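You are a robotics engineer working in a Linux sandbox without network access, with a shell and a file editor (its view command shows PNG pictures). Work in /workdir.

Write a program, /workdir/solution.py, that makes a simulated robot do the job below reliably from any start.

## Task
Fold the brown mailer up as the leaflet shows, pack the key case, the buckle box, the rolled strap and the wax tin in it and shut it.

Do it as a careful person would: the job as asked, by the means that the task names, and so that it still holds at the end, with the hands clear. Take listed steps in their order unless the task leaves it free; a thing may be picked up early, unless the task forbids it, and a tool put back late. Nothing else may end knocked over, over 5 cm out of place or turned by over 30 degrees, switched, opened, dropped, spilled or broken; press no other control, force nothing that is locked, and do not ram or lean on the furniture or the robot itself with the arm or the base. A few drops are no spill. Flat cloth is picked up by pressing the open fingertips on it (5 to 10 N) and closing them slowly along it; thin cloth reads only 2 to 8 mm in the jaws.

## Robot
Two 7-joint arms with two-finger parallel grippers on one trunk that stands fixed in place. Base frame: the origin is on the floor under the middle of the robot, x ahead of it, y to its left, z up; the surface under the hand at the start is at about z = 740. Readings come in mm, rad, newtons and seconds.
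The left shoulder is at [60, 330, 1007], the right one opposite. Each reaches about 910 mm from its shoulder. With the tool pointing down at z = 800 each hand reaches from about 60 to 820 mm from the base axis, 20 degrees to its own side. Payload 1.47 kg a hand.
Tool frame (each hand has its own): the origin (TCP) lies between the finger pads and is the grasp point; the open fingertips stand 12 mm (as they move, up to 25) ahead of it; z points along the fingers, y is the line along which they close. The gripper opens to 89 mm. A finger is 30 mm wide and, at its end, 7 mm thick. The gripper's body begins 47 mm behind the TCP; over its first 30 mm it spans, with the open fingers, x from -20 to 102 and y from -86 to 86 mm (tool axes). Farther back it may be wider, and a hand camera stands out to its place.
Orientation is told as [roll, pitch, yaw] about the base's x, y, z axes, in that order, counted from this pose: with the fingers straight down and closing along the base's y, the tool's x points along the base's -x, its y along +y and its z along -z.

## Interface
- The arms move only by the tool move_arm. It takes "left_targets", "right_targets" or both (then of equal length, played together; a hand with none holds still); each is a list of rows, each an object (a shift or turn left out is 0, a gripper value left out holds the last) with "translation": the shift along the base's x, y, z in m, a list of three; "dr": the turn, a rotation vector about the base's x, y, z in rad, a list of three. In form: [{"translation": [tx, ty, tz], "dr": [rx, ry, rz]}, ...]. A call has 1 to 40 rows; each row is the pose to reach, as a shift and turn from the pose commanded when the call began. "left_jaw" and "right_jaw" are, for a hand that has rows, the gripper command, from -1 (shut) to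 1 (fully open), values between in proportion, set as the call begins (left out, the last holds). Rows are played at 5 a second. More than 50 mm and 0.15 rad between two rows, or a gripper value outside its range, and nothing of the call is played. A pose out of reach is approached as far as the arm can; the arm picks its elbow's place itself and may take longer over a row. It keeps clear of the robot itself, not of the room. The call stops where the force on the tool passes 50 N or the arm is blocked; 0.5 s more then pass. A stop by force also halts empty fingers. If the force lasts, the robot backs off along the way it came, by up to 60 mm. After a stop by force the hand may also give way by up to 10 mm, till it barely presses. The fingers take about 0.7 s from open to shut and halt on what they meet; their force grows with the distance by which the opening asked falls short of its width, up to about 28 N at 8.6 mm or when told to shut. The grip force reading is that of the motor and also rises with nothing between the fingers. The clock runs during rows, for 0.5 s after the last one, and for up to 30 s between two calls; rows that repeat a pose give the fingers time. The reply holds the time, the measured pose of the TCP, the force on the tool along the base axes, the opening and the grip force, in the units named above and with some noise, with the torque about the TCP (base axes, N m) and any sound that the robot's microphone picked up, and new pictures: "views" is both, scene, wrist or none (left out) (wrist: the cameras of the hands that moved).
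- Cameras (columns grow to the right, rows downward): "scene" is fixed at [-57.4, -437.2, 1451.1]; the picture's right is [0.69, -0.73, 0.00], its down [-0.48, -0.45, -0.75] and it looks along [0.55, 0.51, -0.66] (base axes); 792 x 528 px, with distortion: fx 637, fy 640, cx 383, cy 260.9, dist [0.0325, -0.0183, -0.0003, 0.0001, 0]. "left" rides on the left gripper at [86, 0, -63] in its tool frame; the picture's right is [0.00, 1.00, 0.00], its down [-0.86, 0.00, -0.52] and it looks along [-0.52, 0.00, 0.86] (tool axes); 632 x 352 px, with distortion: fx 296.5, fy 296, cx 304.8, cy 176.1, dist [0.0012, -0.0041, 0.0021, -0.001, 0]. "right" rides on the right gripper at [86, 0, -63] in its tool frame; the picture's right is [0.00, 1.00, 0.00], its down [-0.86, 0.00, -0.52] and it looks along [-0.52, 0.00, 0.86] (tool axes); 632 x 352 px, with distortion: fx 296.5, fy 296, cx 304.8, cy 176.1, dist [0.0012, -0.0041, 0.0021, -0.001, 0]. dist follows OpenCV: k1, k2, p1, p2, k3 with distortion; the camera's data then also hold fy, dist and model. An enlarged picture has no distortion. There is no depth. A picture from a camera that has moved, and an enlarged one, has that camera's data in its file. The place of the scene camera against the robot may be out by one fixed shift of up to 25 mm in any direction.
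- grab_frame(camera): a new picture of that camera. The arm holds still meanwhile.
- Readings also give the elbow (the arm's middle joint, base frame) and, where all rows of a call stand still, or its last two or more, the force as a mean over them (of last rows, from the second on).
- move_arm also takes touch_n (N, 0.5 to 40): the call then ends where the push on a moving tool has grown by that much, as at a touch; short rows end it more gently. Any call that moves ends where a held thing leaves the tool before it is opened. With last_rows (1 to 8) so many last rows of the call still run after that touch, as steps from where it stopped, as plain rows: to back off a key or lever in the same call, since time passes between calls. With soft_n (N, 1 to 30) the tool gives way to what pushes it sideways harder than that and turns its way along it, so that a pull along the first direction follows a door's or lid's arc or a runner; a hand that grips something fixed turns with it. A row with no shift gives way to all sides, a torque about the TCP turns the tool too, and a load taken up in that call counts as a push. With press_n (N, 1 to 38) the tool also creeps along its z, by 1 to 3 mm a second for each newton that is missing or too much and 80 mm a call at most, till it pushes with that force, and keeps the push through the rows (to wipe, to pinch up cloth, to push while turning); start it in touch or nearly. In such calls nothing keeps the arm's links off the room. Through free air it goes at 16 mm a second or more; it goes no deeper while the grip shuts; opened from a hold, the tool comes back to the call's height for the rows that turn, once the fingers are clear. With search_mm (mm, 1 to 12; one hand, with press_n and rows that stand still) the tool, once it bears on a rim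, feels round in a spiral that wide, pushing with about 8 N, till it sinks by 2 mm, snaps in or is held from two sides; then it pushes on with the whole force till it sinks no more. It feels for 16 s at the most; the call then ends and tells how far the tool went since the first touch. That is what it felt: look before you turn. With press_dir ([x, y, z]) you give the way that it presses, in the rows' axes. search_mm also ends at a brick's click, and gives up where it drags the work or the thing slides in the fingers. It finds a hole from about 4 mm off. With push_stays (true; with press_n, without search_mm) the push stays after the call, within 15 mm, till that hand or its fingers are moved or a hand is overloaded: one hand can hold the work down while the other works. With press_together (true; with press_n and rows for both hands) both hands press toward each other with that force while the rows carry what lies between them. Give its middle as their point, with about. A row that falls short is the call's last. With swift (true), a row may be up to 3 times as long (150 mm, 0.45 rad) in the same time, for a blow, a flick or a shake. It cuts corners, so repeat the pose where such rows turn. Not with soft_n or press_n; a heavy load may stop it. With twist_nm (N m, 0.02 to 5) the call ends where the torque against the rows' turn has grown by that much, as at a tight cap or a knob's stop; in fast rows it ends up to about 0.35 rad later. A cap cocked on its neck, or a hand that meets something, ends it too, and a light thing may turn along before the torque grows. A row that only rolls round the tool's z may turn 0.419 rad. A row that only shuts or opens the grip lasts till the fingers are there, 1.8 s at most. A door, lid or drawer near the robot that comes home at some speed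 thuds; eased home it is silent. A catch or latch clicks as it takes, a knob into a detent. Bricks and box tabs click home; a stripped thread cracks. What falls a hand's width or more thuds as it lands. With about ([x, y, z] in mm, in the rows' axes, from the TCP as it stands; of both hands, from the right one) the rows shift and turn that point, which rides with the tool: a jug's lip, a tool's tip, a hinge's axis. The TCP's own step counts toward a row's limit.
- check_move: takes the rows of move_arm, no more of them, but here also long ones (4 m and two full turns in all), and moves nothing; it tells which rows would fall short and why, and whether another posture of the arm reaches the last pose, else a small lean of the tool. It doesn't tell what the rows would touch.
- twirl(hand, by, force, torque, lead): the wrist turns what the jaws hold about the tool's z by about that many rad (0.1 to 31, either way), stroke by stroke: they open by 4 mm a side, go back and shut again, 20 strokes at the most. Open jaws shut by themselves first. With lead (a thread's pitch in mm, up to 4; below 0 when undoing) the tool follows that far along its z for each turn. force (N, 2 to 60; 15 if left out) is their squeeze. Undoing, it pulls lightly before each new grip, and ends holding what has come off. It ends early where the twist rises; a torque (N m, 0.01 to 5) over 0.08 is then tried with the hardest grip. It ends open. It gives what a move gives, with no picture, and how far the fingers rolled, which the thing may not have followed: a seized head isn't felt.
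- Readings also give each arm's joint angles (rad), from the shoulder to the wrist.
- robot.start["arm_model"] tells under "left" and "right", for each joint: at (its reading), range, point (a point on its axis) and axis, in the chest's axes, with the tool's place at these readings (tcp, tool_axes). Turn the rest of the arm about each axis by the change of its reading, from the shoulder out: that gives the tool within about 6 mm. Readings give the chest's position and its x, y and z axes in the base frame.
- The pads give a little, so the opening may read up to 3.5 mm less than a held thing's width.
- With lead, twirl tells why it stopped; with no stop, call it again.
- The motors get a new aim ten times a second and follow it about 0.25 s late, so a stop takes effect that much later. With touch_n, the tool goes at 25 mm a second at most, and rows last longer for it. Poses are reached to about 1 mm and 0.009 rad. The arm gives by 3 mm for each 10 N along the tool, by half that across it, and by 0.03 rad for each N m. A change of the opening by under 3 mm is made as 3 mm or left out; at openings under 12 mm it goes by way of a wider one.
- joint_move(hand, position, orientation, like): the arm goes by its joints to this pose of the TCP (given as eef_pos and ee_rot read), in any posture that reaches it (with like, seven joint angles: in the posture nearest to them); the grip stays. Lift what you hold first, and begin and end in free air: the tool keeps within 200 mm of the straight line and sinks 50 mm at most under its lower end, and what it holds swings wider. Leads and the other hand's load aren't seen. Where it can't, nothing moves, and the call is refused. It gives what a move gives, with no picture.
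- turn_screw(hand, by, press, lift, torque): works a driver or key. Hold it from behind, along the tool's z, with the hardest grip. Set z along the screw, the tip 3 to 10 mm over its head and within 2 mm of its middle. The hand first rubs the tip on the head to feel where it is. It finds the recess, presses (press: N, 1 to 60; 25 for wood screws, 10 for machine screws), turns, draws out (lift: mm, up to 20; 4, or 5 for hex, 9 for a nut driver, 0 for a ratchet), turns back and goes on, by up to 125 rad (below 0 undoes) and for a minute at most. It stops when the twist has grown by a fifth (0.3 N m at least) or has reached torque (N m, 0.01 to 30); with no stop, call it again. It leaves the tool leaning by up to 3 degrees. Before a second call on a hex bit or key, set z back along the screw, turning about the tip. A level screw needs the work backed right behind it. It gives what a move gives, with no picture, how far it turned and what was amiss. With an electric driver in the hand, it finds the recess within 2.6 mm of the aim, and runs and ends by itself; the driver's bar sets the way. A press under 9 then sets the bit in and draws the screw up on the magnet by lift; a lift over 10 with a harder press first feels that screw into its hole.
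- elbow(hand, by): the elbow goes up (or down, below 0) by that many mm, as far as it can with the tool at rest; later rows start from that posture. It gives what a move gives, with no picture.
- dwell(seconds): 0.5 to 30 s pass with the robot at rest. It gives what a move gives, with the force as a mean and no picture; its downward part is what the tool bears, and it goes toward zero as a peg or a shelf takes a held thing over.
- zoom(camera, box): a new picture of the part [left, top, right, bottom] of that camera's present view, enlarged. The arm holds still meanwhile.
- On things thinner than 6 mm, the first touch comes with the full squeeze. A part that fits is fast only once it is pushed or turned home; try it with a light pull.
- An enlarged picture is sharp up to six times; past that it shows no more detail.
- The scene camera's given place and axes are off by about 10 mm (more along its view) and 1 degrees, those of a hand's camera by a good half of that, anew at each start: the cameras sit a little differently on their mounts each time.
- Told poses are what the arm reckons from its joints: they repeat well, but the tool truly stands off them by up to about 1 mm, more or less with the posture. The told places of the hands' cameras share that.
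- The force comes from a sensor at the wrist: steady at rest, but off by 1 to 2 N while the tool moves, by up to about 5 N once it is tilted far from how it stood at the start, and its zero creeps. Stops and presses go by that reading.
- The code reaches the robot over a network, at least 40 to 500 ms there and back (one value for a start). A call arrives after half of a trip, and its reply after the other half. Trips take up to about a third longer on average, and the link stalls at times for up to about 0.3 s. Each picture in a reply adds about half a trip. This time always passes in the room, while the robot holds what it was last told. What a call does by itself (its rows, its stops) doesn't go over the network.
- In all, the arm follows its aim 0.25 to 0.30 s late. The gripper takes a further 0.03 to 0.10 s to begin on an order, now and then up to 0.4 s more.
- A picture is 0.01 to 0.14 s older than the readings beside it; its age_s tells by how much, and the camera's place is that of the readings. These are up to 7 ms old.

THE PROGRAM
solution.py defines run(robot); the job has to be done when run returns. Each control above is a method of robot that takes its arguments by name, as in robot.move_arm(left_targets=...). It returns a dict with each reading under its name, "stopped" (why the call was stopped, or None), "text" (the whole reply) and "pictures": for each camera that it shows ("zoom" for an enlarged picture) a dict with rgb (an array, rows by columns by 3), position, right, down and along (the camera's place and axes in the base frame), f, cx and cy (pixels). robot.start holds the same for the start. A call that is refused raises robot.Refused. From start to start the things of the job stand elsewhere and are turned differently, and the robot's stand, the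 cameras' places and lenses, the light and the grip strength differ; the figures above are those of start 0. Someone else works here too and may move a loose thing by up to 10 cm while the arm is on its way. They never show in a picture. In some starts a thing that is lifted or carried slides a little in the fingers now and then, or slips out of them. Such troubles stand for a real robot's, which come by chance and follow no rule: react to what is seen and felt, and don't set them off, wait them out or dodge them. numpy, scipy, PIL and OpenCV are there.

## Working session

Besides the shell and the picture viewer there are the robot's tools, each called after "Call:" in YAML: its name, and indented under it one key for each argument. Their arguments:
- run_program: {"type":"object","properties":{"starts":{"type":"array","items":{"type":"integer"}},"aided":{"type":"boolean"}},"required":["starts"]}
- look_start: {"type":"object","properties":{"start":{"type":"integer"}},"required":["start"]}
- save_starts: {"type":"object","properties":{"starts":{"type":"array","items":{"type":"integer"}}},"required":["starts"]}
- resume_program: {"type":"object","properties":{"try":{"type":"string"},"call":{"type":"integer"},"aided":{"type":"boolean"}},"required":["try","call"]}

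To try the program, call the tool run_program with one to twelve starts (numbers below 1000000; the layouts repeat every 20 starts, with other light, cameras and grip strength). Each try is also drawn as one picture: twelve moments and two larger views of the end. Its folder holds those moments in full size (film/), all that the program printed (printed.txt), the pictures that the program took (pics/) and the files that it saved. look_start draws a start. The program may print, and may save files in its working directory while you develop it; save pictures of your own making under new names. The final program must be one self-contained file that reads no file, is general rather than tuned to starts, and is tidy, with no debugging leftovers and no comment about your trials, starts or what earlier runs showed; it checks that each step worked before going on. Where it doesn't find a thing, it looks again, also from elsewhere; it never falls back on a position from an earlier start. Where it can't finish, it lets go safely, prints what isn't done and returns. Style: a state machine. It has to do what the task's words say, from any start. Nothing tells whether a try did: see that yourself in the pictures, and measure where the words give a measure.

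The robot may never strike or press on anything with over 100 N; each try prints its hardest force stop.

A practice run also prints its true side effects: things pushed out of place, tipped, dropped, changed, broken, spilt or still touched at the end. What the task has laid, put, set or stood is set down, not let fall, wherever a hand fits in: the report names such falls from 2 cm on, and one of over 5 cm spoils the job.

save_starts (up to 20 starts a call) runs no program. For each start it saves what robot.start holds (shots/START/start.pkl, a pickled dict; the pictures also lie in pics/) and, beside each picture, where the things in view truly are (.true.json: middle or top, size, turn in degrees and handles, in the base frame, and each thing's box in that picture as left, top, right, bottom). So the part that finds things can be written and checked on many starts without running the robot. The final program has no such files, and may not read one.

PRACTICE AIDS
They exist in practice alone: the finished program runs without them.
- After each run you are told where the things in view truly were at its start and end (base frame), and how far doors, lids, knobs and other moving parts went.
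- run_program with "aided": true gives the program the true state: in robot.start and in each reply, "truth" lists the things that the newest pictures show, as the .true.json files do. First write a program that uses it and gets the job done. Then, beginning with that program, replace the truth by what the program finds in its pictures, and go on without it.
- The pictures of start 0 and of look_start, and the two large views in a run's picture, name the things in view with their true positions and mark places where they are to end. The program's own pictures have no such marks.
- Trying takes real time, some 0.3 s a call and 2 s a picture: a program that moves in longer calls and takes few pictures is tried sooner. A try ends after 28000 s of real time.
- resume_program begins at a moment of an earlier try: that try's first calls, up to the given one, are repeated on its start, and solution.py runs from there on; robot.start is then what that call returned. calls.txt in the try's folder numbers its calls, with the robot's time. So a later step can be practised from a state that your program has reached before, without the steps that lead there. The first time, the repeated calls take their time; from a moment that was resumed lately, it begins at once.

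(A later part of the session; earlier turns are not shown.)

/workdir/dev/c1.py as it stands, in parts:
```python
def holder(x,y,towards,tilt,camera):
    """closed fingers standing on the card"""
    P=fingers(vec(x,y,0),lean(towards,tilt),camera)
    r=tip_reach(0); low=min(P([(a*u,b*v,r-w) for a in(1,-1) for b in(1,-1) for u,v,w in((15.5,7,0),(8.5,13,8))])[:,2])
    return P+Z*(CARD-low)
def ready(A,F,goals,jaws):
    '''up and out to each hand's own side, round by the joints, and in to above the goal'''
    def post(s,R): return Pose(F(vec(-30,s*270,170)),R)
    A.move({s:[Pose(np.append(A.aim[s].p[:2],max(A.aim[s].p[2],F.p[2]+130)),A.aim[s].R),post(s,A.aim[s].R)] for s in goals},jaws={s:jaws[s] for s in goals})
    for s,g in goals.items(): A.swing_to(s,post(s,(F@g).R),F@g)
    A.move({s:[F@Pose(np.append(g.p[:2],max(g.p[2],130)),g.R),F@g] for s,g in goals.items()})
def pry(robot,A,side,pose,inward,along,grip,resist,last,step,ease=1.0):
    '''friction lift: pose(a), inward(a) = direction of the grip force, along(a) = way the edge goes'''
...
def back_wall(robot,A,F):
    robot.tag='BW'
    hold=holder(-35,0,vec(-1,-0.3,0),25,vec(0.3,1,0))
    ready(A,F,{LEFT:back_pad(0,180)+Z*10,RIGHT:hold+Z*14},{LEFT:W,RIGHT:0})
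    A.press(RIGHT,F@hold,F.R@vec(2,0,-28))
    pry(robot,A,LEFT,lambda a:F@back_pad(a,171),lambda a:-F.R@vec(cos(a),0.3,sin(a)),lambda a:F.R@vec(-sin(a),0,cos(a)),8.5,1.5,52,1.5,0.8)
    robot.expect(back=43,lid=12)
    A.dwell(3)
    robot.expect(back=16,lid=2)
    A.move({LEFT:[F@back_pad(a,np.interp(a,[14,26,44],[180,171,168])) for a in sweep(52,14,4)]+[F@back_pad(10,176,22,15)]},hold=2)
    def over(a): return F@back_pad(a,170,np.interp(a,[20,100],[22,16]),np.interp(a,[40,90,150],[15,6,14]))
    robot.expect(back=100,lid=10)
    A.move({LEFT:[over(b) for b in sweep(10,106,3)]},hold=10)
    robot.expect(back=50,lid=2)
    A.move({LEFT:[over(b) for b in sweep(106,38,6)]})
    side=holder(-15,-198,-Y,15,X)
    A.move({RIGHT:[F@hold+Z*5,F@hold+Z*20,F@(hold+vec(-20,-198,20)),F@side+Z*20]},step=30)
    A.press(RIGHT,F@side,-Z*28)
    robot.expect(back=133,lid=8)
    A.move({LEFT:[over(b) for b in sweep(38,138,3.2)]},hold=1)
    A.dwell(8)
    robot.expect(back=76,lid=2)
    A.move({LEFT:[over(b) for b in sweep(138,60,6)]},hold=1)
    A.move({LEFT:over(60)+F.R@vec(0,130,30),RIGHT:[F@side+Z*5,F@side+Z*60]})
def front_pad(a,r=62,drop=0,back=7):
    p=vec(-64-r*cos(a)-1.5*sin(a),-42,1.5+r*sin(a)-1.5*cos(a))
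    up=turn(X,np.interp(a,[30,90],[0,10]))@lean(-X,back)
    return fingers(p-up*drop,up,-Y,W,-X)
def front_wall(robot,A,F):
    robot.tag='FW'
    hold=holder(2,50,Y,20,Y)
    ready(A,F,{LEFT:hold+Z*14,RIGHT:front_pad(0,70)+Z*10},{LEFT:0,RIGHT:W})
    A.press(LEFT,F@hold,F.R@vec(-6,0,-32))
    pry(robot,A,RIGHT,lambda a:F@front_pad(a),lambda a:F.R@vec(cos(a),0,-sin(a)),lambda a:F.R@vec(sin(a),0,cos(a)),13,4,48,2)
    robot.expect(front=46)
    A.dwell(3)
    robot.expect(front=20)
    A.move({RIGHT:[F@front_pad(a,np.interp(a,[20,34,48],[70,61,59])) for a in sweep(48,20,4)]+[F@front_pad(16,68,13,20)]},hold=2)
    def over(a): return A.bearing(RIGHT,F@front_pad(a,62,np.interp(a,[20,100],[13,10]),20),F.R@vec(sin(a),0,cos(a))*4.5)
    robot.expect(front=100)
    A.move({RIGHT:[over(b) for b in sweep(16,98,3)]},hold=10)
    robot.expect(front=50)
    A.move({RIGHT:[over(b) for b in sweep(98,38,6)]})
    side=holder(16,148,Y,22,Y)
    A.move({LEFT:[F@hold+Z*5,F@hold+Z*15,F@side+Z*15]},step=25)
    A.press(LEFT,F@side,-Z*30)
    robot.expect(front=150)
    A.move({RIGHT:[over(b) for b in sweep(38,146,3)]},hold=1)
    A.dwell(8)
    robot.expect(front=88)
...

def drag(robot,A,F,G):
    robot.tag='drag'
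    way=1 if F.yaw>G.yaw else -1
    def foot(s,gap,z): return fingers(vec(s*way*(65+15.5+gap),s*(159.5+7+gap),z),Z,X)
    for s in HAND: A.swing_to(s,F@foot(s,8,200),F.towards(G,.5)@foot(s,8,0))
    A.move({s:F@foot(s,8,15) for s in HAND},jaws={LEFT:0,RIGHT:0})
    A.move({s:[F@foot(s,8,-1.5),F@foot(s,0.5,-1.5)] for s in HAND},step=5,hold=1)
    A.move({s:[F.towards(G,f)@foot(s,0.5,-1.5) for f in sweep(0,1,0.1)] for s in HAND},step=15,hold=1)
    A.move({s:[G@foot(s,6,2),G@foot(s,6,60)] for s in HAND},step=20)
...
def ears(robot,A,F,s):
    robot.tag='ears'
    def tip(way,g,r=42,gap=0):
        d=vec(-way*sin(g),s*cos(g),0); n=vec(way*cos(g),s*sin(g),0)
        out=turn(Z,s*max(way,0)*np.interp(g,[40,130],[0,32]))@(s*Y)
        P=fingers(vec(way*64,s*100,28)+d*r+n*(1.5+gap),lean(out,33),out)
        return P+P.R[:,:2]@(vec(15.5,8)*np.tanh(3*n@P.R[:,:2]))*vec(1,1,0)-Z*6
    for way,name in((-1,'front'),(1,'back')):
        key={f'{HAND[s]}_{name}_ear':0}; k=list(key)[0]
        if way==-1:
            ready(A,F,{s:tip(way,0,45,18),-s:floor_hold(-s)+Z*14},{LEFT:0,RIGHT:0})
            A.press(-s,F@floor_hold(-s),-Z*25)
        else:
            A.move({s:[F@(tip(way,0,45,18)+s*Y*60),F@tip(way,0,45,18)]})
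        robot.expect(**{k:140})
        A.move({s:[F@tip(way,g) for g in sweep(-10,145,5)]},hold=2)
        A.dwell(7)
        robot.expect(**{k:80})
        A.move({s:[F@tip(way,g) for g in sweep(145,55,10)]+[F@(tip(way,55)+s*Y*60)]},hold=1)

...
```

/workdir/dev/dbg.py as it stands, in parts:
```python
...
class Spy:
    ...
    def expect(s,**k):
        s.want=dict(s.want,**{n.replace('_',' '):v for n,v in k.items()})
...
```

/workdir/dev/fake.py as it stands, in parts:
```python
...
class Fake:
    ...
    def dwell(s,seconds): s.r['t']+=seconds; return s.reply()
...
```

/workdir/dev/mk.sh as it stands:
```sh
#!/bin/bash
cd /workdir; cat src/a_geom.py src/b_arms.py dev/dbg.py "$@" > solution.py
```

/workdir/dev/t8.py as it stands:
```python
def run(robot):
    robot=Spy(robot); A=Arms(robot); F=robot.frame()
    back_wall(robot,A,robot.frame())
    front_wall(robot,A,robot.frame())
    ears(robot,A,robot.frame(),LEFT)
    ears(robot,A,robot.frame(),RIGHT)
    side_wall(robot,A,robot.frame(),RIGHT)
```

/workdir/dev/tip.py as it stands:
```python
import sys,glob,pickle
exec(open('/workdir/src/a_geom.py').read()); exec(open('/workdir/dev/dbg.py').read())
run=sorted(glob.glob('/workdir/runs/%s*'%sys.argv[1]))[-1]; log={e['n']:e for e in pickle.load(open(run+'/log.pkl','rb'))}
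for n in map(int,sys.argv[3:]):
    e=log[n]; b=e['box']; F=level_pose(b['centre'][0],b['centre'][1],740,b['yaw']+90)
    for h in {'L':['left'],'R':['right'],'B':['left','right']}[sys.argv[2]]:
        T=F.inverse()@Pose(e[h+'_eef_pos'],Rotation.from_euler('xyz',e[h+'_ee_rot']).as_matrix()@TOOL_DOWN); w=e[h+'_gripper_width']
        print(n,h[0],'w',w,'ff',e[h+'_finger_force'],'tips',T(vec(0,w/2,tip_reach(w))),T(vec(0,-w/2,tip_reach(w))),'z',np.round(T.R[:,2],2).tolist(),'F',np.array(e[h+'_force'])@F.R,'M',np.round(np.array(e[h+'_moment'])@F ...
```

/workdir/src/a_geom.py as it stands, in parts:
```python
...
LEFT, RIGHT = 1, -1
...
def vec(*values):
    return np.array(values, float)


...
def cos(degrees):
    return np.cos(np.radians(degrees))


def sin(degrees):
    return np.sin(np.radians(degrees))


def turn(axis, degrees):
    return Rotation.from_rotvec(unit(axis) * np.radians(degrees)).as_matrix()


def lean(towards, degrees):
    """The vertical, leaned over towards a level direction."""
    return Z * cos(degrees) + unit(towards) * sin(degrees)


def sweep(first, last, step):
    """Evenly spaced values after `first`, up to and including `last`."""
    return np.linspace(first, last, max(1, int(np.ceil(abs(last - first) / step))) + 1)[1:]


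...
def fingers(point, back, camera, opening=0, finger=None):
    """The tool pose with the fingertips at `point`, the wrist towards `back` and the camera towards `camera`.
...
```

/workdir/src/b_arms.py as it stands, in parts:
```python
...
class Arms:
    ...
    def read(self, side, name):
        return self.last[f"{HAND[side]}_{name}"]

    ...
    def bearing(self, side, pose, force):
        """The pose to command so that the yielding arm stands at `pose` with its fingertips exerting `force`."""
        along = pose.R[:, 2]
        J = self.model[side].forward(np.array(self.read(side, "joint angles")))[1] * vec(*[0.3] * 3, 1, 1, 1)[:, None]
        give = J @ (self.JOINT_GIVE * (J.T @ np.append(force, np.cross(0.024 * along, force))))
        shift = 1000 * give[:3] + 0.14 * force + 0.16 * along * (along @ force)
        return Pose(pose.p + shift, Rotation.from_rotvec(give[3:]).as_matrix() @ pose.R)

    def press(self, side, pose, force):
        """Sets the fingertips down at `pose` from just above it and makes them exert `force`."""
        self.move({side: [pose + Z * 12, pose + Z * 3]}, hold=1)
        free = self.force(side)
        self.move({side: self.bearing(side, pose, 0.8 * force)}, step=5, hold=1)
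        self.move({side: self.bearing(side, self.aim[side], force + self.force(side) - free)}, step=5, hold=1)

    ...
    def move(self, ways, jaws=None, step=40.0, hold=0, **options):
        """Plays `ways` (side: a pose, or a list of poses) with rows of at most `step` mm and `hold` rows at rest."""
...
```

```bash
cd /workdir; head -n 48 runs/035_*/printed.txt; ls runs/035_*/ runs/035_*/film
```

```text
0 t16  L[-0 -0 0]w0 R[-0 0 0]w0 (427,232,0) 18/0 
6 t29 BW L[-0 -0 -0]w60 R[-1 1 20]w0 (427,232,-0) 18/0 
7 t31 BW L[-1 -0 -0]w60 R[-3 -0 28]w0 (427,232,-0) 18/0 
9 t34 BW L[9 3 -0]w62 R[-3 -0 28]w0 (427,232,-0) 18/0 
extra -1.7
10 t43 BW L[5 2 4]w62 R[-3 -0 28]w0 (427,232,-0) 18/0 back=41 LW=4 lid=14
grip 6.6 lift 1.7
12 t50 BW L[-0 -1 0]w60 R[-3 -0 28]w0 (427,232,-0) 18/0 back=12 LW=1 lid=-1
13 t58 BW L[1 0 0]w60 R[-3 -0 28]w0 (427,232,-0) 18/0 back=103 LW=5 lid=8
15 t62 BW L[-0 -0 -0]w60 R[-4 -1 29]w0 (427,232,-0) 18/0 back=49 LW=1 lid=1
16 t67 BW L[-0 -0 -0]w60 R[-0 0 0]w0 (426,232,-0) 18/0 
18 t70 BW L[-0 -0 -1]w60 R[-2 -1 21]w0 (426,232,0) 18/0 
19 t71 BW L[-0 -1 -0]w60 R[-1 0 28]w0 (426,232,0) 18/0 
20 t78 BW L[1 -1 0]w61 R[-0 1 29]w0 (426,232,0) 18/0 LW=7 lid=10
22 t90 BW L[-1 -0 -1]w60 R[-1 1 28]w0 (426,232,0) 18/0 back=77 LW=2 lid=1
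23 t92 BW L[-1 -0 -0]w60 R[-0 0 0]w0 (426,232,0) 18/0 
29 t105 FW L[1 -1 28]w0 R[-0 0 0]w60 (426,232,-0) 18/0 
30 t106 FW L[3 1 34]w0 R[-0 0 0]w60 (426,232,-0) 18/0 
32 t110 FW L[5 1 32]w0 R[-11 -1 -0]w62 (427,232,-0) 18/0 
extra 2.2
33 t115 FW L[6 1 31]w0 R[-9 -0 3]w62 (428,232,-0) 19/0 front=43
grip 7.8 lift 5.0
35 t122 FW L[6 1 31]w0 R[-0 0 0]w60 (428,232,-0) 19/0 front=20
36 t130 FW L[6 1 31]w0 R[-4 1 -1]w61 (428,232,-0) 19/0 front=101
37 t133 FW L[6 1 31]w0 R[-0 1 -0]w60 (428,232,-0) 19/0 front=54
38 t135 FW L[-0 -1 -0]w0 R[-0 0 0]w60 (427,232,-0) 19/0 
40 t138 FW L[-3 1 24]w0 R[-0 0 0]w60 (427,232,0) 19/0 
41 t139 FW L[-0 -1 29]w0 R[-0 0 0]w60 (427,232,0) 19/0 
42 t147 FW L[1 -0 28]w0 R[-8 -0 8]w62 (437,235,-0) 23/0 LFE=-9 front=141 RFE=-9
43 t155 FW L[1 -0 28]w0 R[-6 0 6]w62 (438,236,-0) 23/0 LFE=-14 RFE=-14
44 t158 FW L[1 -0 28]w0 R[-0 0 0]w60 (438,236,0) 23/0 LFE=-1 front=84 RFE=-1
45 t160 FW L[-1 -0 -1]w0 R[-0 0 0]w60 (437,235,0) 24/0 
52 t177 ears L[-1 -0 -1]w0 R[-3 -1 20]w0 (437,235,-0) 24/0 
53 t178 ears L[-1 -0 -1]w0 R[-1 0 27]w0 (437,235,-0) 24/0 
54 t186 ears L[-0 0 -0]w0 R[-1 1 26]w0 (437,235,-0) 24/0 LFE=140
56 t196 ears L[-1 -0 -0]w0 R[-0 1 25]w0 (437,235,-0) 24/0 LFE=83
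57 t198 ears L[-1 -0 -1]w0 R[-1 1 26]w0 (437,235,-0) 24/0 
58 t205 ears L[-1 1 0]w0 R[-1 0 26]w0 (437,235,-0) 24/0 LBE=136
60 t216 ears L[-0 0 -1]w0 R[-1 0 26]w0 (437,235,-0) 24/0 LFE=80 back=74 LBE=80
61 t219 ears L[-0 -0 -1]w0 R[-0 0 0]w0 (434,232,0) 23/0 
64 t224 ears L[-0 0 -0]w0 R[-0 -0 0]w0 (435,232,-0) 23/0 back=72
66 t226 ears L[-3 2 22]w0 R[-0 0 -0]w0 (435,232,-0) 23/0 
67 t227 ears L[1 -0 23]w0 R[-0 0 0]w0 (435,232,-0) 23/0 
68 t235 ears L[1 -0 23]w0 R[0 -0 0]w0 (435,232,-0) 23/0 front=84 RFE=137
70 t245 ears L[1 -0 23]w0 R[-0 0 0]w0 (435,232,-0) 23/0 RFE=81
72 t254 ears L[1 -0 23]w0 R[-1 -1 0]w0 (435,232,-0) 23/0 RBE=141 back=75
74 t265 ears L[0 -0 23]w0 R[-0 0 0]w0 (435,232,-0) 23/0 RBE=83
75 t267 side L[-1 -0 -0]w0 R[-0 0 0]w0 (434,231,-0) 23/0 
runs/035_start11/:
calls.txt
film
film.png
log.pkl
p102_right.pkl
pics
printed.txt
solution.py

runs/035_start11/film:
00_15s.png
01_32s.png
02_50s.png
03_78s.png
04_99s.png
05_122s.png
06_138s.png
07_165s.png
08_196s.png
09_242s.png
10_276s.png
11_323s.png
```

View /workdir/runs/035_start11/film.png

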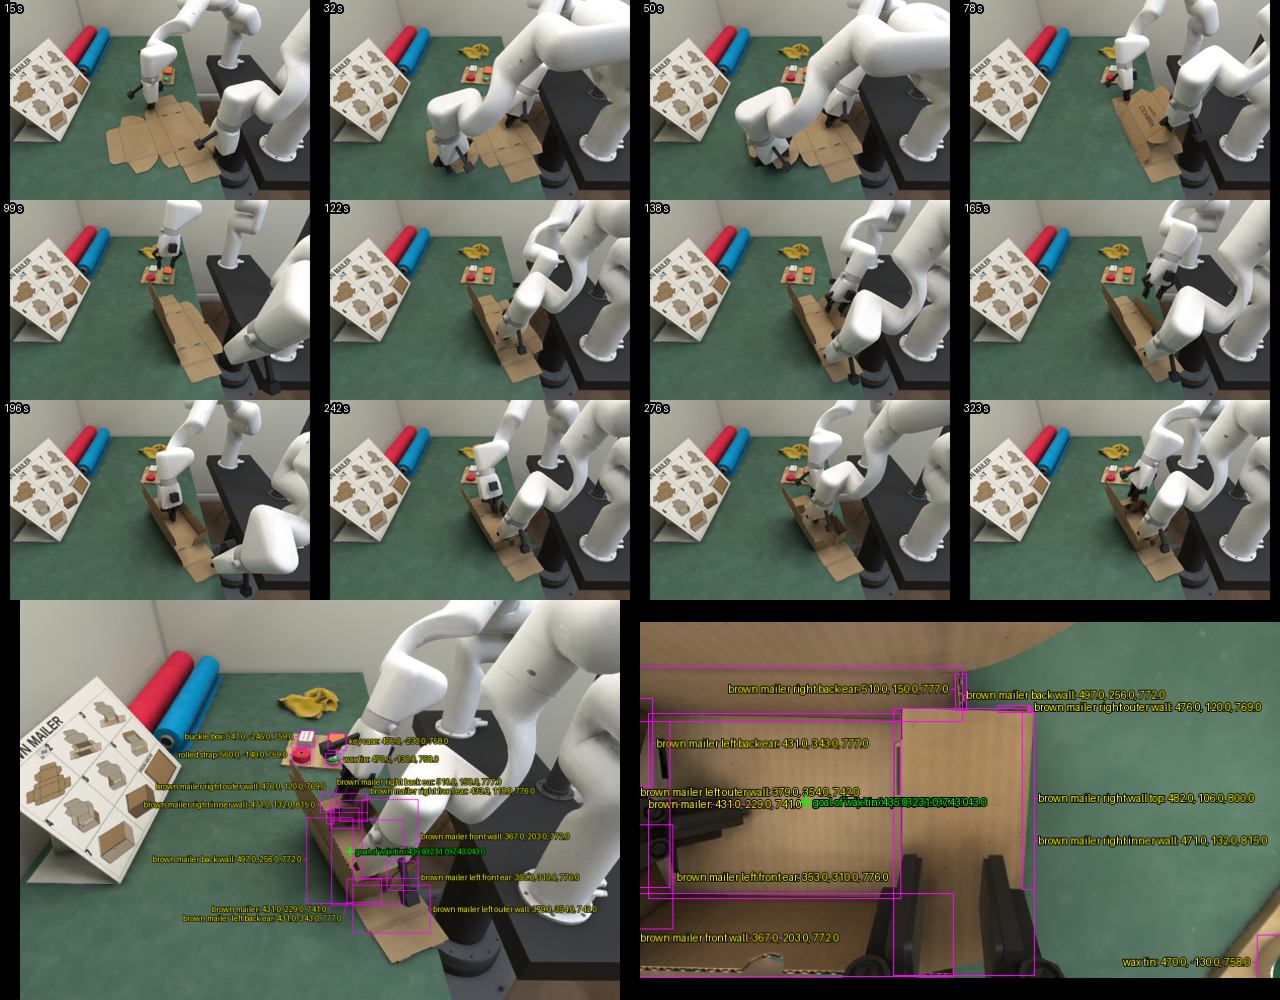

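```bash
cd /workdir; cat dev/view.py | head -60; python3 dev/view.py run=035 views=front s=2.2 at=0,-90,60 91 93 94 95 96 99; python3 dev/tip.py 035 R 91 92 93 94 95 96 97 98 99 100
```

```text
import sys,glob,pickle
exec(open('/workdir/src/a_geom.py').read()); exec(open('/workdir/dev/dbg.py').read())
def boxmesh(lo,hi,T=Pose()):
    c=np.array([[x,y,z] for x in(lo[0],hi[0]) for y in(lo[1],hi[1]) for z in(lo[2],hi[2])],float)
    return [T(c[list(f)]) for f in((0,1,3,2),(4,6,7,5),(0,4,5,1),(2,3,7,6),(0,2,6,4),(1,5,7,3))]
def bar(a,b,hx,hy):
    z=unit(b-a); y=unit(np.cross(z,X)) if abs(z[0])<.9 else Y; x=np.cross(y,z)
    return (vec(-hx,-hy,0),vec(hx,hy,np.linalg.norm(b-a)),Pose(a,np.column_stack([x,y,z])))
def handboxes(w):
    t=tip_reach(w); B={}
    ky=np.interp(w,[0,30,60,89],[46,62,74,80]); kz=np.interp(w,[0,30,60,89],[-52,-57,-65,-78])
    for s in(1,-1):
        f=lambda a,b:(min(s*a,s*b),max(s*a,s*b))
        y=f(w/2,w/2+7); B['plate%d'%s]=(vec(-15.5,y[0],t-42),vec(15.5,y[1],t),Pose())
        y=f(w/2+7,w/2+13); B['rib%d'%s]=(vec(-8.5,y[0],t-46),vec(8.5,y[1],t-8),Pose())
        B['link%d'%s]=bar(vec(0,s*(w/2+9),t-46),vec(0,s*ky,kz),9,8)
        B['knuck%d'%s]=bar(vec(0,s*ky,kz+5),vec(0,s*35,-88),9,8)
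        B['inlink%d'%s]=bar(vec(0,s*(w/2+9),t-46),vec(0,s*20,-72),17,7)
    B['palm']=(vec(-22,-30,-80),vec(22,30,-50),Pose())
    B['body']=(vec(-37,-48,-150),vec(37,48,-80),Pose())
    B['blackbox']=(vec(-60,-25,-140),vec(-30,25,-80),Pose())
    B['camera']=bar(vec(86,0,-63),vec(99,0,-85),21,21)
    B['bracket']=bar(vec(90,0,-85),vec(35,0,-125),10,10)
    B['wrist']=(vec(-42,-42,-300),vec(42,42,-150),Pose())
    return B
def panelpts(name,ang,d=4):
    o=np.array(PANELS[name][3],float); lo=o.min(0); hi=o.max(0)
    G=np.stack(np.meshgrid(np.arange(lo[0],hi[0],d),np.arange(lo[1],hi[1],d)),-1).reshape(-1,2)
    G=G[[cv2.pointPolygonTest(o.astype(np.float32),tuple(map(float,g)),False)>=0 for g in G]]
    E=np.concatenate([np.linspace(a,b,int(np.linalg.norm(b-a)/2)+2) for a,b in zip(o,np.roll(o,-1,0))])
    P=np.concatenate([G,E]); return np.c_[P,np.full(len(P),1.5)]
_pp={}
def sdf(P,b):
    q=b[2].inverse()(P); d=np.abs(q-(b[0]+b[1])/2)-(b[1]-b[0])/2
    return np.linalg.norm(np.maximum(d,0),axis=1)+np.minimum(d.max(1),0)
def near(T,w,ang,lim=8):
    out=[]; B=handboxes(w); Ti=T.inverse()
    for n in PANELS:
        if n not in _pp: _pp[n]=panelpts(n,ang)
        P=(Ti@folded(n,ang))(_pp[n]); ds={k:sdf(P,b).min()-1.5 for k,b in B.items()}
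        for k,d in ds.items():
            if d<lim: out.append((round(d,1),k,n))
    for k,b in B.items():
        z=min(f[:,2].min() for f in boxmesh(b[0],b[1],T@b[2]))
        if z<lim: out.append((round(z,1),k,'table'))
    return sorted(out)
def handgap(T1,w1,T2,w2):
    best=(1e9,)
    for k,b in handboxes(w1).items():
        g=np.stack(np.meshgrid(*[np.linspace(b[0][i],b[1][i],5) for i in range(3)]),-1).reshape(-1,3); P=(T2.inverse()@T1@b[2])(g)
        for k2,b2 in handboxes(w2).items(): best=min(best,(round(sdf(P,b2).min(),1),k,k2))
    return best
def render(ang,hands,views=('front','side','top'),S=420,s=1.0,at=(0,0,80),floor=Pose(),items=()):
    F=[]
    for n,(p,_,_,o) in PANELS.items():
        T=floor@folded(n,ang); o=np.array(o,float); col=(200,160,110) if 'ear' not in n else (225,140,80)
        if 'inner' in n or 'top' in n: col=(215,195,110)
        for z in(0,3): F.append((T(np.c_[o,np.full(len(o),z)]),col))
        for a,b in zip(o,np.roll(o,-1,0)): F.append((T([[*a,0],[*b,0],[*b,3],[*a,3]]),(120,90,50)))
    for T,w,col in hands:
91 side {'right back ear': 86.5, 'left front ear': 80.3, 'right top': 6.1, 'right inner': 5.3, 'right outer': 81.3, 'back': 73.2, 'front': 80.4, 'right front ear': 87.6, 'left back ear': 80.0, 'left wing': 1.3}
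   L tip [-1.9 51.   7.3] [(-0.7, 'plate-1', 'floor'), (-0.7, 'plate1', 'floor'), (2.1, 'plate-1', 'table'), (2.2, 'plate1', 'table')]
   R tip [ -11.7 -119.8  114.6] [(-1.0, 'plate-1', 'right inner'), (0.4, 'rib-1', 'right inner'), (4.0, 'plate1', 'right inner')]
   gap (np.float64(140.0), 'blackbox', 'plate-1')
93 side {'right back ear': 102.8, 'left front ear': 80.3, 'right top': 47.6, 'right inner': 36.7, 'right outer': 93.2, 'back': 73.5, 'front': 80.3, 'right front ear': 108.6, 'left back ear': 80.0, 'left wing': 1.3}
   L tip [-2.3 50.1  7.3] [(-0.8, 'plate-1', 'floor'), (-0.8, 'plate1', 'floor'), (2.1, 'plate-1', 'table'), (2.2, 'plate1', 'table')]
   R tip [-11.8 -82.2  62.5] [(-0.1, 'plate-1', 'right inner'), (1.9, 'plate1', 'right outer')]
   gap (np.float64(86.1), 'blackbox', 'rib-1')
94 side {'right back ear': 96.6, 'left front ear': 80.3, 'right top': 30.7, 'right inner': 80.4, 'right outer': 92.1, 'back': 73.4, 'front': 80.1, 'right front ear': 101.7, 'left back ear': 80.0, 'left wing': 1.3}
   L tip [-2.3 50.1  7.3] [(-0.8, 'plate-1', 'floor'), (-0.8, 'plate1', 'floor'), (2.1, 'plate-1', 'table'), (2.2, 'plate1', 'table')]
   R tip [-10.5 -82.4  53.9] [(1.1, 'plate1', 'right outer'), (1.8, 'plate-1', 'right inner')]
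   gap (np.float64(67.5), 'blackbox', 'link-1')
95 side {'right back ear': 93.4, 'left front ear': 80.3, 'right top': 22.1, 'right inner': 99.3, 'right outer': 91.2, 'back': 73.8, 'front': 80.0, 'right front ear': 95.8, 'left back ear': 80.0, 'left wing': 1.3}
   L tip [-2.3 50.1  7.3] [(-0.8, 'plate-1', 'floor'), (-0.8, 'plate1', 'floor'), (2.1, 'plate-1', 'table'), (2.2, 'plate1', 'table')]
   R tip [ -9.8 -83.4  51.8] [(1.7, 'plate-1', 'right inner'), (1.9, 'plate1', 'right outer')]
   gap (np.float64(52.0), 'blackbox', 'link-1')
96 side {'right back ear': 89.3, 'left front ear': 80.3, 'right top': 21.6, 'right inner': 105.6, 'right outer': 89.3, 'back': 74.4, 'front': 80.0, 'right front ear': 89.4, 'left back ear': 80.0, 'left wing': 1.3}
   L tip [-2.3 50.1  7.3] [(-0.8, 'plate-1', 'floor'), (-0.8, 'plate1', 'floor'), (2.1, 'plate-1', 'table'), (2.2, 'plate1', 'table')]
   R tip [ -8.9 -84.6  50. ] [(1.2, 'plate-1', 'right inner'), (2.6, 'plate1', 'right outer'), (2.8, 'plate1', 'right top')]
   gap (np.float64(40.3), 'blackbox', 'link-1')
99 side {'right back ear': 89.3, 'left front ear': 80.3, 'right top': 28.7, 'right inner': 108.5, 'right outer': 89.2, 'back': 76.7, 'front': 80.0, 'right front ear': 89.4, 'left back ear': 80.0, 'left wing': 1.3}
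   L tip [-1.4 50.2  7.3] [(-0.9, 'plate-1', 'floor'), (-0.8, 'plate1', 'floor'), (2.1, 'plate-1', 'table'), (2.2, 'plate1', 'table')]
   R tip [-10.4 -86.3  45.7] [(2.0, 'plate1', 'right outer'), (2.4, 'plate1', 'right top'), (3.5, 'plate-1', 'right inner')]
   gap (np.float64(45.3), 'blackbox', 'link-1')
91 r w 0.0 ff 16.1 tips [ -11.7 -119.8  114.6] [ -11.7 -119.8  114.6] z [0.39, 0.52, -0.75] F [ 0.2 -0.6 -0.2] M [-0.05, -0.05, -0.04]
92 r w 56.1 ff 0.0 tips [ -11.4 -165.4   82.8] [ -11.5 -119.6  115.2] z [0.39, 0.53, -0.75] F [-0.2 -0.8  0.2] M [-0.01, -0.05, -0.04]
93 r w 56.7 ff 0.6 tips [ -11.8 -106.7   48.1] [-11.9 -57.8  76.8] z [0.4, 0.47, -0.79] F [ 0.2 -1.7  3.6] M [0.07, 0.01, 0.0]
94 r w 49.9 ff 2.6 tips [ -10.4 -106.1   46. ] [-10.7 -58.8  61.9] z [0.4, 0.29, -0.87] F [-0.4 -1.9  7.7] M [0.08, 0.0, -0.01]
95 r w 45.9 ff 10.8 tips [  -9.8 -106.1   48.2] [ -9.8 -60.8  55.3] z [0.4, 0.14, -0.91] F [-5.  -2.4 20.7] M [0.08, 0.19, -0.06]
96 r w 46.5 ff 22.0 tips [  -9.  -107.8   49.4] [ -8.7 -61.3  50.6] z [0.41, 0.02, -0.91] F [-5.4 -0.2 28.1] M [0.19, 0.27, -0.25]
97 r w 45.6 ff 20.7 tips [ -10.6 -107.4   48. ] [ -9.9 -61.8  49.2] z [0.41, 0.02, -0.91] F [-7.1  3.8 33. ] M [0.1, 0.24, -0.07]
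98 r w 44.3 ff 17.2 tips [ -10.2 -107.6   46.3] [ -9.8 -63.3  47.8] z [0.41, 0.03, -0.91] F [-3.9  7.  30.4] M [0.27, 0.18, -0.09]
99 r w 41.9 ff 17.8 tips [ -10.5 -107.3   45. ] [-10.2 -65.4  46.4] z [0.41, 0.03, -0.91] F [-4.   6.7 29.6] M [0.24, 0.15, -0.05]
100 r w 28.5 ff 11.4 tips [ -10.5 -105.    45.8] [-10.4 -76.5  46.7] z [0.41, 0.03, -0.91] F [-8.5  1.1 33. ] M [0.3, 0.31, 0.06]
```

View /workdir/pics/v.png

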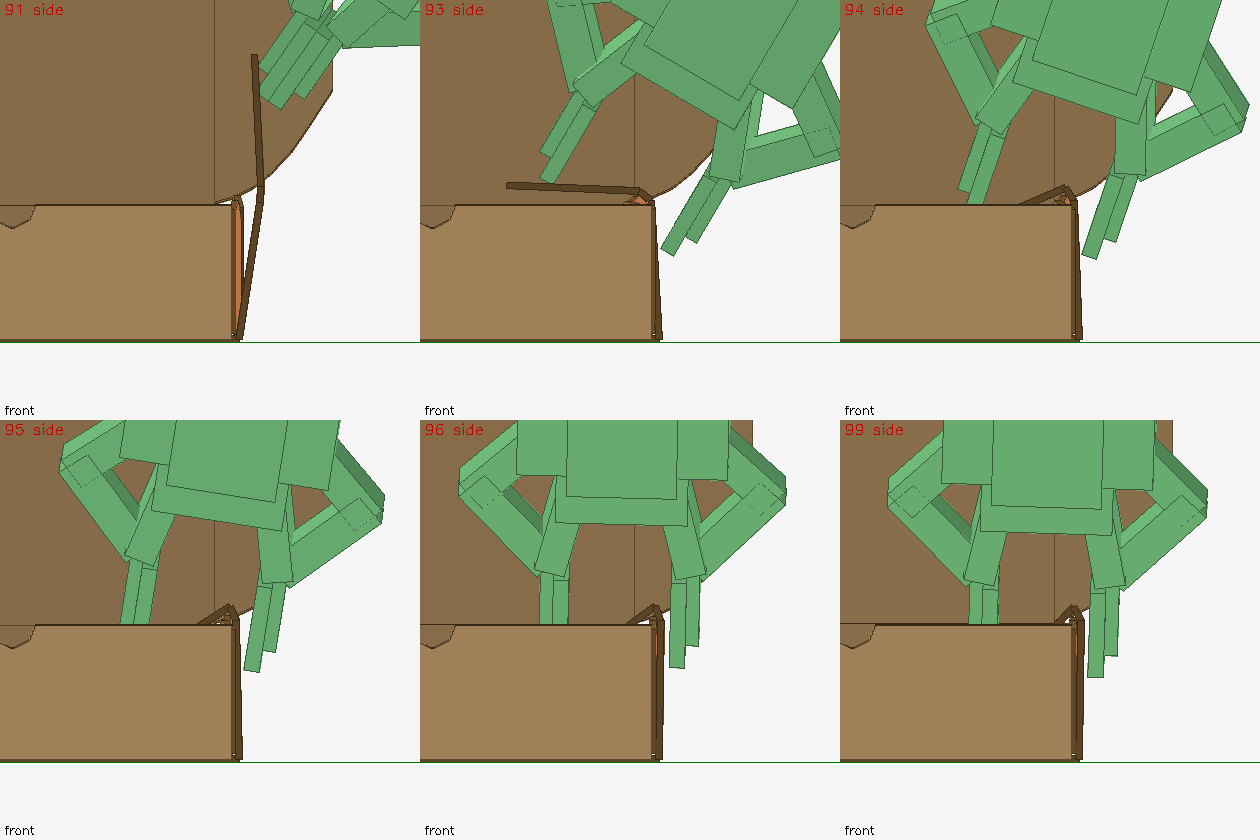

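```bash
cd /workdir; python3 - <<'E'
import pickle
L=pickle.load(open('runs/035_start11/log.pkl','rb'))
p=None
for e in L:
    a=e['ang']; k=(a.get('back'),a.get('front'),a.get('left front ear'),a.get('left back ear'),a.get('lid'))
    if k!=p: print(e['n'],round(e['t']),k)
    p=k
E
python3 dev/tip.py 035 R 33 34 36 42 43; cat dev/fake.py | head -100
```

```text
0 16 (0.0, -0.1, 0.1, None, None)
1 18 (0.0, -0.1, 0.1, 0.0, None)
4 26 (0.0, -0.1, 0.1, 0.0, 0.0)
6 29 (-0.0, 0.0, 0.1, 0.0, 0.0)
9 34 (0.3, 0.0, 0.1, 0.0, 0.3)
10 43 (41.3, 0.0, 0.1, 0.0, 14.4)
11 46 (41.4, 0.0, 0.1, 0.0, 14.4)
12 50 (11.5, 0.0, 0.1, 0.0, -1.2)
13 58 (102.6, 0.0, 0.1, 0.0, 8.2)
14 59 (102.6, 0.0, 0.1, 0.0, 8.1)
15 62 (48.8, 0.0, 0.1, 0.0, 0.8)
16 67 (48.7, 0.0, 0.1, 0.0, 0.8)
18 70 (48.6, 0.0, 0.1, 0.0, 0.8)
19 71 (48.6, 0.0, 0.1, 0.0, 0.7)
20 78 (48.6, 0.0, 0.1, 0.0, 10.0)
21 87 (48.6, 0.0, 0.1, 0.0, 9.5)
22 90 (77.1, 0.0, 0.1, -1.3, 1.3)
23 92 (76.8, 0.0, 0.1, -1.3, 1.2)
29 105 (76.7, 0.0, 0.1, -1.3, 1.2)
32 110 (76.6, 1.1, 0.1, -1.3, 1.2)
33 115 (76.4, 42.6, 0.1, -1.2, 1.2)
34 119 (76.3, 42.7, 0.1, -1.2, 1.2)
35 122 (76.3, 20.0, 0.1, -1.2, 1.2)
36 130 (76.3, 100.8, 0.1, -1.2, 1.2)
37 133 (76.3, 53.8, 0.1, -1.2, 1.2)
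38 135 (76.1, 53.7, 0.1, -1.2, 1.2)
42 147 (74.9, 141.3, -9.2, -1.2, 1.0)
43 155 (74.9, 142.7, -13.6, -1.2, 1.0)
44 158 (74.9, 84.5, -0.9, -1.2, 1.0)
45 160 (74.7, 84.4, -0.9, -1.2, 0.9)
54 186 (74.7, 83.3, 140.1, -1.2, 0.9)
55 193 (74.7, 83.3, 140.0, -1.2, 0.9)
56 196 (74.7, 82.1, 82.6, -1.2, 0.9)
57 198 (74.7, 82.1, 82.6, 0.2, 0.9)
58 205 (76.0, 81.6, 82.6, 136.3, 0.9)
59 213 (75.9, 81.6, 82.6, 136.2, 0.9)
60 216 (73.9, 81.6, 80.4, 80.2, 0.9)
61 219 (73.9, 81.6, 80.4, 80.1, 0.9)
64 224 (72.0, 81.9, 80.4, 80.1, 0.1)
68 235 (72.0, 83.7, 80.4, 80.1, 0.1)
69 242 (72.0, 83.1, 80.4, 80.1, 0.1)
70 245 (72.0, 82.4, 80.4, 80.1, 0.1)
72 254 (74.6, 82.4, 80.4, 80.1, 0.1)
73 262 (74.3, 82.4, 80.4, 80.0, 0.1)
74 265 (73.3, 82.4, 80.4, 80.0, 0.1)
91 304 (73.2, 80.4, 80.3, 80.0, 0.1)
93 310 (73.5, 80.3, 80.3, 80.0, 0.1)
94 311 (73.4, 80.1, 80.3, 80.0, 0.1)
95 313 (73.8, 80.0, 80.3, 80.0, 0.1)
96 315 (74.4, 80.0, 80.3, 80.0, 0.1)
97 316 (75.2, 80.0, 80.3, 80.0, 0.1)
98 318 (75.9, 80.0, 80.3, 80.0, 0.1)
99 320 (76.7, 80.0, 80.3, 80.0, 0.1)
100 322 (77.8, 80.0, 80.3, 80.0, 0.1)
101 323 (77.3, 80.0, 80.3, 79.9, 0.1)
33 r w 62.3 ff 5.3 tips [-109.   -42.4   43.6] [-47.1 -43.9  50.6] z [0.11, 0.04, -0.99] F [-9.  -0.4  2.7] M [-0.07, 0.26, -0.11]
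34 r w 62.0 ff 4.5 tips [-108.4  -42.6   43.6] [-46.8 -44.1  50.6] z [0.11, 0.04, -0.99] F [-8.7 -0.6  2.7] M [-0.08, 0.25, -0.08]
36 r w 61.1 ff 2.0 tips [-54.5 -38.7  55. ] [  2.8 -39.9  76. ] z [0.34, 0.16, -0.93] F [-4.3  0.4 -1.1] M [-0.02, 0.05, -0.06]
42 r w 62.3 ff 4.2 tips [-27.1 -36.9  31.9] [ 31.3 -42.3  53.1] z [0.35, 0.13, -0.93] F [-7.7 -0.4  7.7] M [-0.15, 0.3, -0.07]
43 r w 62.0 ff 3.1 tips [-27.2 -37.6  30.8] [ 30.8 -42.9  52. ] z [0.35, 0.13, -0.93] F [-5.2  0.3  6. ] M [-0.1, 0.2, -0.07]
import sys,pickle,json,glob,os
G={}; exec(open('/workdir/solution.py').read(),G); globals().update({k:v for k,v in G.items() if k[:2]!='__'})
class Fake:
    fake=True
    class Refused(Exception): pass
    def __init__(s,n,log=None):
        s.start=pickle.load(open(f'/workdir/shots/{n}/start.pkl','rb')); D={}
        for f in glob.glob(f'/workdir/shots/{n}/pics/*.true.json'):
            for t in json.load(open(f))['things']: D[t['name']]=t
        s.start['truth']=list(D.values()); s.r=dict(s.start); s.r.pop('pictures')
        if log:
            e=log; s.r.update({k:v for k,v in e.items() if k in s.r}); s.r['truth']=[e['box']]+list(e['things'].values())+[dict(name=k,now=v) for k,v in e['ang'].items()]
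        s.m={h:ArmModel(s.start,h) for h in HAND}; s.q={h:np.array(s.r[HAND[h]+'_joint angles']) for h in HAND}
        s.start.update(s.r); s.cmd={h:Pose(s.r[HAND[h]+'_eef_pos'],Rotation.from_euler('xyz',s.r[HAND[h]+'_ee_rot']).as_matrix()@TOOL_DOWN) for h in HAND}; s.trace=[]
    want={}; tag=''; had=None; snaps=[]
    def snap(s,part=1.0):
        if s.had is None: s.had={t['name']:t['now'] for t in s.start['truth'] if 'now' in t}; s.had={tname(k):v for k,v in s.had.items()}
        b=[t for t in s.r['truth'] if t['name']=='brown mailer'][0]; F=level_pose(b['centre'][0],b['centre'][1],740,b['yaw']+90).inverse()
        ang={k:v+(s.want.get(k,v)-v)*part for k,v in s.had.items()}
        if part==1.0: s.had=ang
        return ang,F
    def reply(s,text=''):
        ang,F=s.snap(); s.r['truth']=[t for t in s.r['truth'] if 'now' not in t]+[dict(name=k,now=v) for k,v in ang.items()]
        for h in HAND:
            n=HAND[h]; s.r[n+'_eef_pos']=s.cmd[h].p.tolist(); s.r[n+'_ee_rot']=Rotation.from_matrix(s.cmd[h].R@TOOL_DOWN).as_euler('xyz').tolist(); s.r[n+'_joint angles']=s.q[h].tolist()
        s.r['text']=text; return dict(s.r)
    def ik(s,h,goal):
        m=s.m[h]; q=s.q[h]
        for i in range(25):
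            t,J=m.forward(q); e=np.append((goal.p-t.p)/300,Rotation.from_matrix(goal.R@t.R.T).as_rotvec())
            if np.linalg.norm(e)<1e-3: break
            d=J.T@np.linalg.solve(J@J.T+1e-3*np.eye(6),e); q=np.clip(q+d*min(1,.2/np.abs(d).max()),m.range[:,0],m.range[:,1])
        s.q[h]=q; return 300*np.linalg.norm(e)
    def move_arm(s,**k):
        text=''; P={h:[s.cmd[h]] for h in HAND}; s.calls=getattr(s,'calls',0)+1
        for h in HAND:
            rows=k.get(HAND[h]+'_targets')
            if not rows: continue
            assert len(rows)<=40; p0=s.cmd[h]; prev=p0; n=len(rows)
            if HAND[h]+'_jaw' in k: s.r[HAND[h]+'_gripper_width']=(k[HAND[h]+'_jaw']+1)*44.5
            for i,r in enumerate(rows):
                g=Pose(p0.p+1000*np.array(r['translation']),Rotation.from_rotvec(r['dr']).as_matrix()@p0.R)
                assert np.linalg.norm(g.p-prev.p)<=50 and Rotation.from_matrix(g.R@prev.R.T).magnitude()<=.15,(i,g.p-prev.p,Rotation.from_matrix(g.R@prev.R.T).magnitude()); prev=g
                P[h].append(g); e=s.ik(h,g); s.trace.append((h,s.q[h].copy()))
                if e>3 and not text: text=f"{HAND[h]} hand out of reach row {i} by {e:.0f} q={np.round(s.q[h],2).tolist()}"
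            s.cmd[h]=prev
        s.r['t']+=n*.2+.7
        for i in sorted(set(list(range(n,0,-max(1,n//5))))):
            ang,F=s.snap(i/n*0.99999); s.snaps.append((s.spy.n+1,s.tag,i,ang,[(F@P[h][min(i,len(P[h])-1)],s.r[HAND[h]+'_gripper_width']) for h in HAND]))
        return s.reply(text)
    def joint_move(s,hand,position,orientation,like):
        h=LEFT if hand=='left' else RIGHT; s.q[h]=np.array(like); s.cmd[h]=Pose(position,Rotation.from_euler('xyz',orientation).as_matrix()@TOOL_DOWN); e=s.ik(h,s.cmd[h]); s.r['t']+=6
        return s.reply(f'{hand} hand out of reach {e:.0f}' if e>3 else '')
    def dwell(s,seconds): s.r['t']+=seconds; return s.reply()
    def zoom(s,**k): return dict(s.reply(),pictures={})
    grab_frame=zoom
if __name__=='__main__':
    log=None
    if len(sys.argv)>3: log={e['n']:e for e in pickle.load(open(sorted(glob.glob('/workdir/runs/%s*'%sys.argv[2]))[-1]+'/log.pkl','rb'))}[int(sys.argv[3])]
    os.makedirs('/workdir/fake',exist_ok=True); os.chdir('/workdir/fake')
    f=Fake(int(sys.argv[1]),log)
    oi=Spy.__init__
    def ni(s,r): oi(s,r); s.quiet=True; s.short=-5; r.spy=s
    Spy.__init__=ni
    Arms.bearing=lambda self,side,pose,force:pose
    G['run'](f)
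    for h in HAND:
        Q=np.array([q for k,q in f.trace if k==h])
        if len(Q): print(HAND[h],'min',np.round(Q.min(0),1).tolist(),'max',np.round(Q.max(0),1).tolist())
    print('t',round(f.r['t']))
    if not os.environ.get('NOC'):
        V={'__name__':'v'}; exec(open('/workdir/dev/view.py').read(),V); worst={}; lim=float(os.environ.get('LIM',3))
        for n,tag,i,ang,H in f.snaps:
            W=worst.setdefault((n,tag),{})
            for nm,(T,w) in zip('LR',H):
                if T.p[2]<330:
                    for d,k,p in V['near'](T,w,ang,lim):
                        key=(nm,k.rstrip('-1'),p.replace('left','l').replace('right','r')); W[key]=min(W.get(key,(99,0)),(float(d),i))
            if np.linalg.norm(H[0][0].p-H[1][0].p)<350:
                g=V['handgap'](*H[0],*H[1])
                if g[0]<15: key=('LR',g[1].rstrip('-1'),g[2].rstrip('-1')); W[key]=min(W.get(key,(99,0)),(float(g[0]),i))
        prev={}
        for (n,tag),W in worst.items():
            L=[f"{k[0]}.{k[1]}/{k[2]} {v[0]:.0f}@{v[1]}" for k,v in sorted(W.items(),key=lambda kv:kv[1]) if k[1]!='plate' or k[0]=='LR' or os.environ.get('PL') if k not in prev or abs(prev[k][0]-v[0])>.5]
            prev=W
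            if L: print(n,tag,'; '.join(L[:7]))
    if os.environ.get('Q'):
        for h in os.environ['Q']:
            h={'L':'left','R':'right'}[h]; p=None
            for e in f.spy.log:
                q=np.round(e[h+'_joint angles'],1)
                if p is None or np.abs(q-p).max()>.35: print(h[0],e['n'],e['tag'],e['what'][:5],q.tolist()); p=q
```

```bash
cd /workdir; python3 - <<'E'
s=open('dev/c1.py').read()
old=s[s.index("    A.move({LEFT:[over(b) for b in sweep(38,138,3.2)]},hold=1)"):s.index("def front_pad")]
new='''    A.move({LEFT:[over(b) for b in sweep(38,138,3.2)]},hold=1)
    def thumb(a,gap=0):
        u=vec(cos(a),0,sin(a)); n=vec(sin(a),0,-cos(a))
        P=fingers(vec(64,-40,1.5)+u*47+n*(1.5+gap),lean(X,5),X)
        return P+P.R[:,0]*15.5
    def crush(a): return A.bearing(RIGHT,F@thumb(a),-Z*np.interp(a,[130,140,160],[0,9,17]))
    by=thumb(130,25)
    A.move({RIGHT:[F@side+Z*5,F@side+Z*30,F@(by+vec(0,-165,0)),F@by,F@thumb(130,4)]},step=30)
    robot.expect(back=159,lid=0,left_back_ear=-25,right_back_ear=-25)
    A.move({RIGHT:[crush(a) for a in sweep(130,160,2)]},hold=1)
    A.dwell(8)
    robot.expect(back=133,lid=0,left_back_ear=-5,right_back_ear=-5)
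    A.move({RIGHT:[F@thumb(a) for a in sweep(160,128,3)]+[F@by,F@(by+vec(0,-165,0)),F@side+Z*30]},step=30)
    A.press(RIGHT,F@side,-Z*25)
    robot.expect(back=90,lid=2)
    A.move({LEFT:[over(b) for b in sweep(138,72,6)]},hold=1)
    A.move({LEFT:over(72)+F.R@vec(0,130,30),RIGHT:[F@side+Z*5,F@side+Z*60]})
'''
s=s.replace(old,new)
old=s[s.index("def front_pad"):s.index("def drag")]
new='''def front_pad(a,r=62,drop=0,back=7):
    u=vec(-cos(a),0,sin(a)); p=vec(-64,-42,1.5)+u*r-1.5*vec(sin(a),0,cos(a))
    up=turn(X,np.interp(a,[30,90],[0,10]))@lean(-X,back)
    return fingers(p-(up if a<90+back else u)*drop,up,-Y,W,-X)
def front_wall(robot,A,F):
    robot.tag='FW'
    hold=holder(14,56,vec(-.3,1,0),22,Y)
    ready(A,F,{LEFT:hold+Z*14,RIGHT:front_pad(0,70)+Z*10},{LEFT:0,RIGHT:W})
    A.press(LEFT,F@hold,F.R@vec(-6,0,-32))
    pry(robot,A,RIGHT,lambda a:F@front_pad(a),lambda a:F.R@vec(cos(a),0,-sin(a)),lambda a:F.R@vec(sin(a),0,cos(a)),13,4,48,2)
    robot.expect(front=46)
    A.dwell(3)
    robot.expect(front=20)
    A.move({RIGHT:[F@front_pad(a,np.interp(a,[20,34,48],[70,61,59])) for a in sweep(48,20,4)]+[F@front_pad(16,68,13,20)]},hold=2)
    def over(a,load=1): return A.bearing(RIGHT,F@front_pad(a,62,np.interp(a,[20,100],[13,10]),20),load*F.R@vec(np.interp(a,[0,90,140,155],[0,4.5,3,0]),0,np.interp(a,[0,90,125,140,155],[4.5,0,-4,-9,-15])))
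    robot.expect(front=120)
    A.move({RIGHT:[over(b) for b in sweep(16,120,3)]})
    robot.expect(front=155,left_front_ear=-25,right_front_ear=-25)
    A.move({RIGHT:[over(b) for b in sweep(120,156,2)]},hold=1)
    A.dwell(8)
    robot.expect(front=90,left_front_ear=-5,right_front_ear=-5)
    A.move({RIGHT:[over(b,0.3) for b in sweep(156,72,5)]},hold=1)
    A.move({RIGHT:over(72,0)+Z*70,LEFT:F@hold+Z*15})

'''
s=s.replace(old,new)
s=s.replace("sweep(-10,145,5)","sweep(-22,145,5)").replace("tip(way,0,45,18)","tip(way,-22,45,4)")
open('dev/c1.py','w').write(s)
E
dev/mk.sh dev/c1.py dev/t8.py; python3 dev/fake.py 11 035 0
```

```text
0 t16  L[-0 -0 0]w0 R[-0 0 0]w0 (427,232,0) 18/0 
extra 6.0
grip 0.0 lift 0.0
extra 6.0
grip 0.0 lift 0.0
extra 6.0
grip 0.0 lift 0.0
left min [-0.6, -0.8, -0.4, 1.7, -0.1, 0.3, -0.1] max [0.2, 0.6, 0.1, 3.0, 1.7, 1.3, 2.1]
right min [0.2, 0.0, -0.9, 0.4, -0.6, -0.1, -0.9] max [1.7, 1.3, 0.5, 2.4, 1.4, 1.5, 2.6]
t 349
12 BW L.rib/lid -4@12; L.rib/l wing -4@12
13 BW L.rib/l wing -0@40
15 BW L.rib/l wing -3@2; L.blackbox/tuck 2@12
20 BW L.rib/l wing -4@27
21 BW L.rib/l wing -3@2
28 BW L.rib/l wing -1@2
33 FW L.knuck/l wing 3@8; L.knuck/lid 3@8
42 FW L.link/front 2@35
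54 ears L.rib/l front ear -2@36
58 ears L.blackbox/l wing -5@1; L.rib/l front ear 2@29; L.link/l front ear 2@29; L.rib/l back ear 2@8
60 ears L.inlink/l front ear 1@2
68 ears R.rib/r front ear -2@36
72 ears R.blackbox/r wing -5@1; R.rib/r front ear 2@29; R.link/r front ear 2@29; R.rib/r back ear 2@29
74 ears R.inlink/r front ear 1@2
91 side R.rib/r inner -0@20
93 side R.rib/r inner -2@4
94 side R.rib/r inner -1@3
95 side R.rib/r inner -1@3
96 side R.rib/r inner -2@2; R.inlink/r outer 2@2; R.inlink/r top 2@2
97 side R.rib/r inner -0@2; R.inlink/r outer 0@1; R.inlink/r top 0@1
98 side R.inlink/r outer -4@1; R.inlink/r top -4@1; R.rib/r inner -3@2; R.inlink/r inner -3@2; R.inlink/r front ear -2@1; R.link/r outer -1@1; R.link/r top -1@1
```

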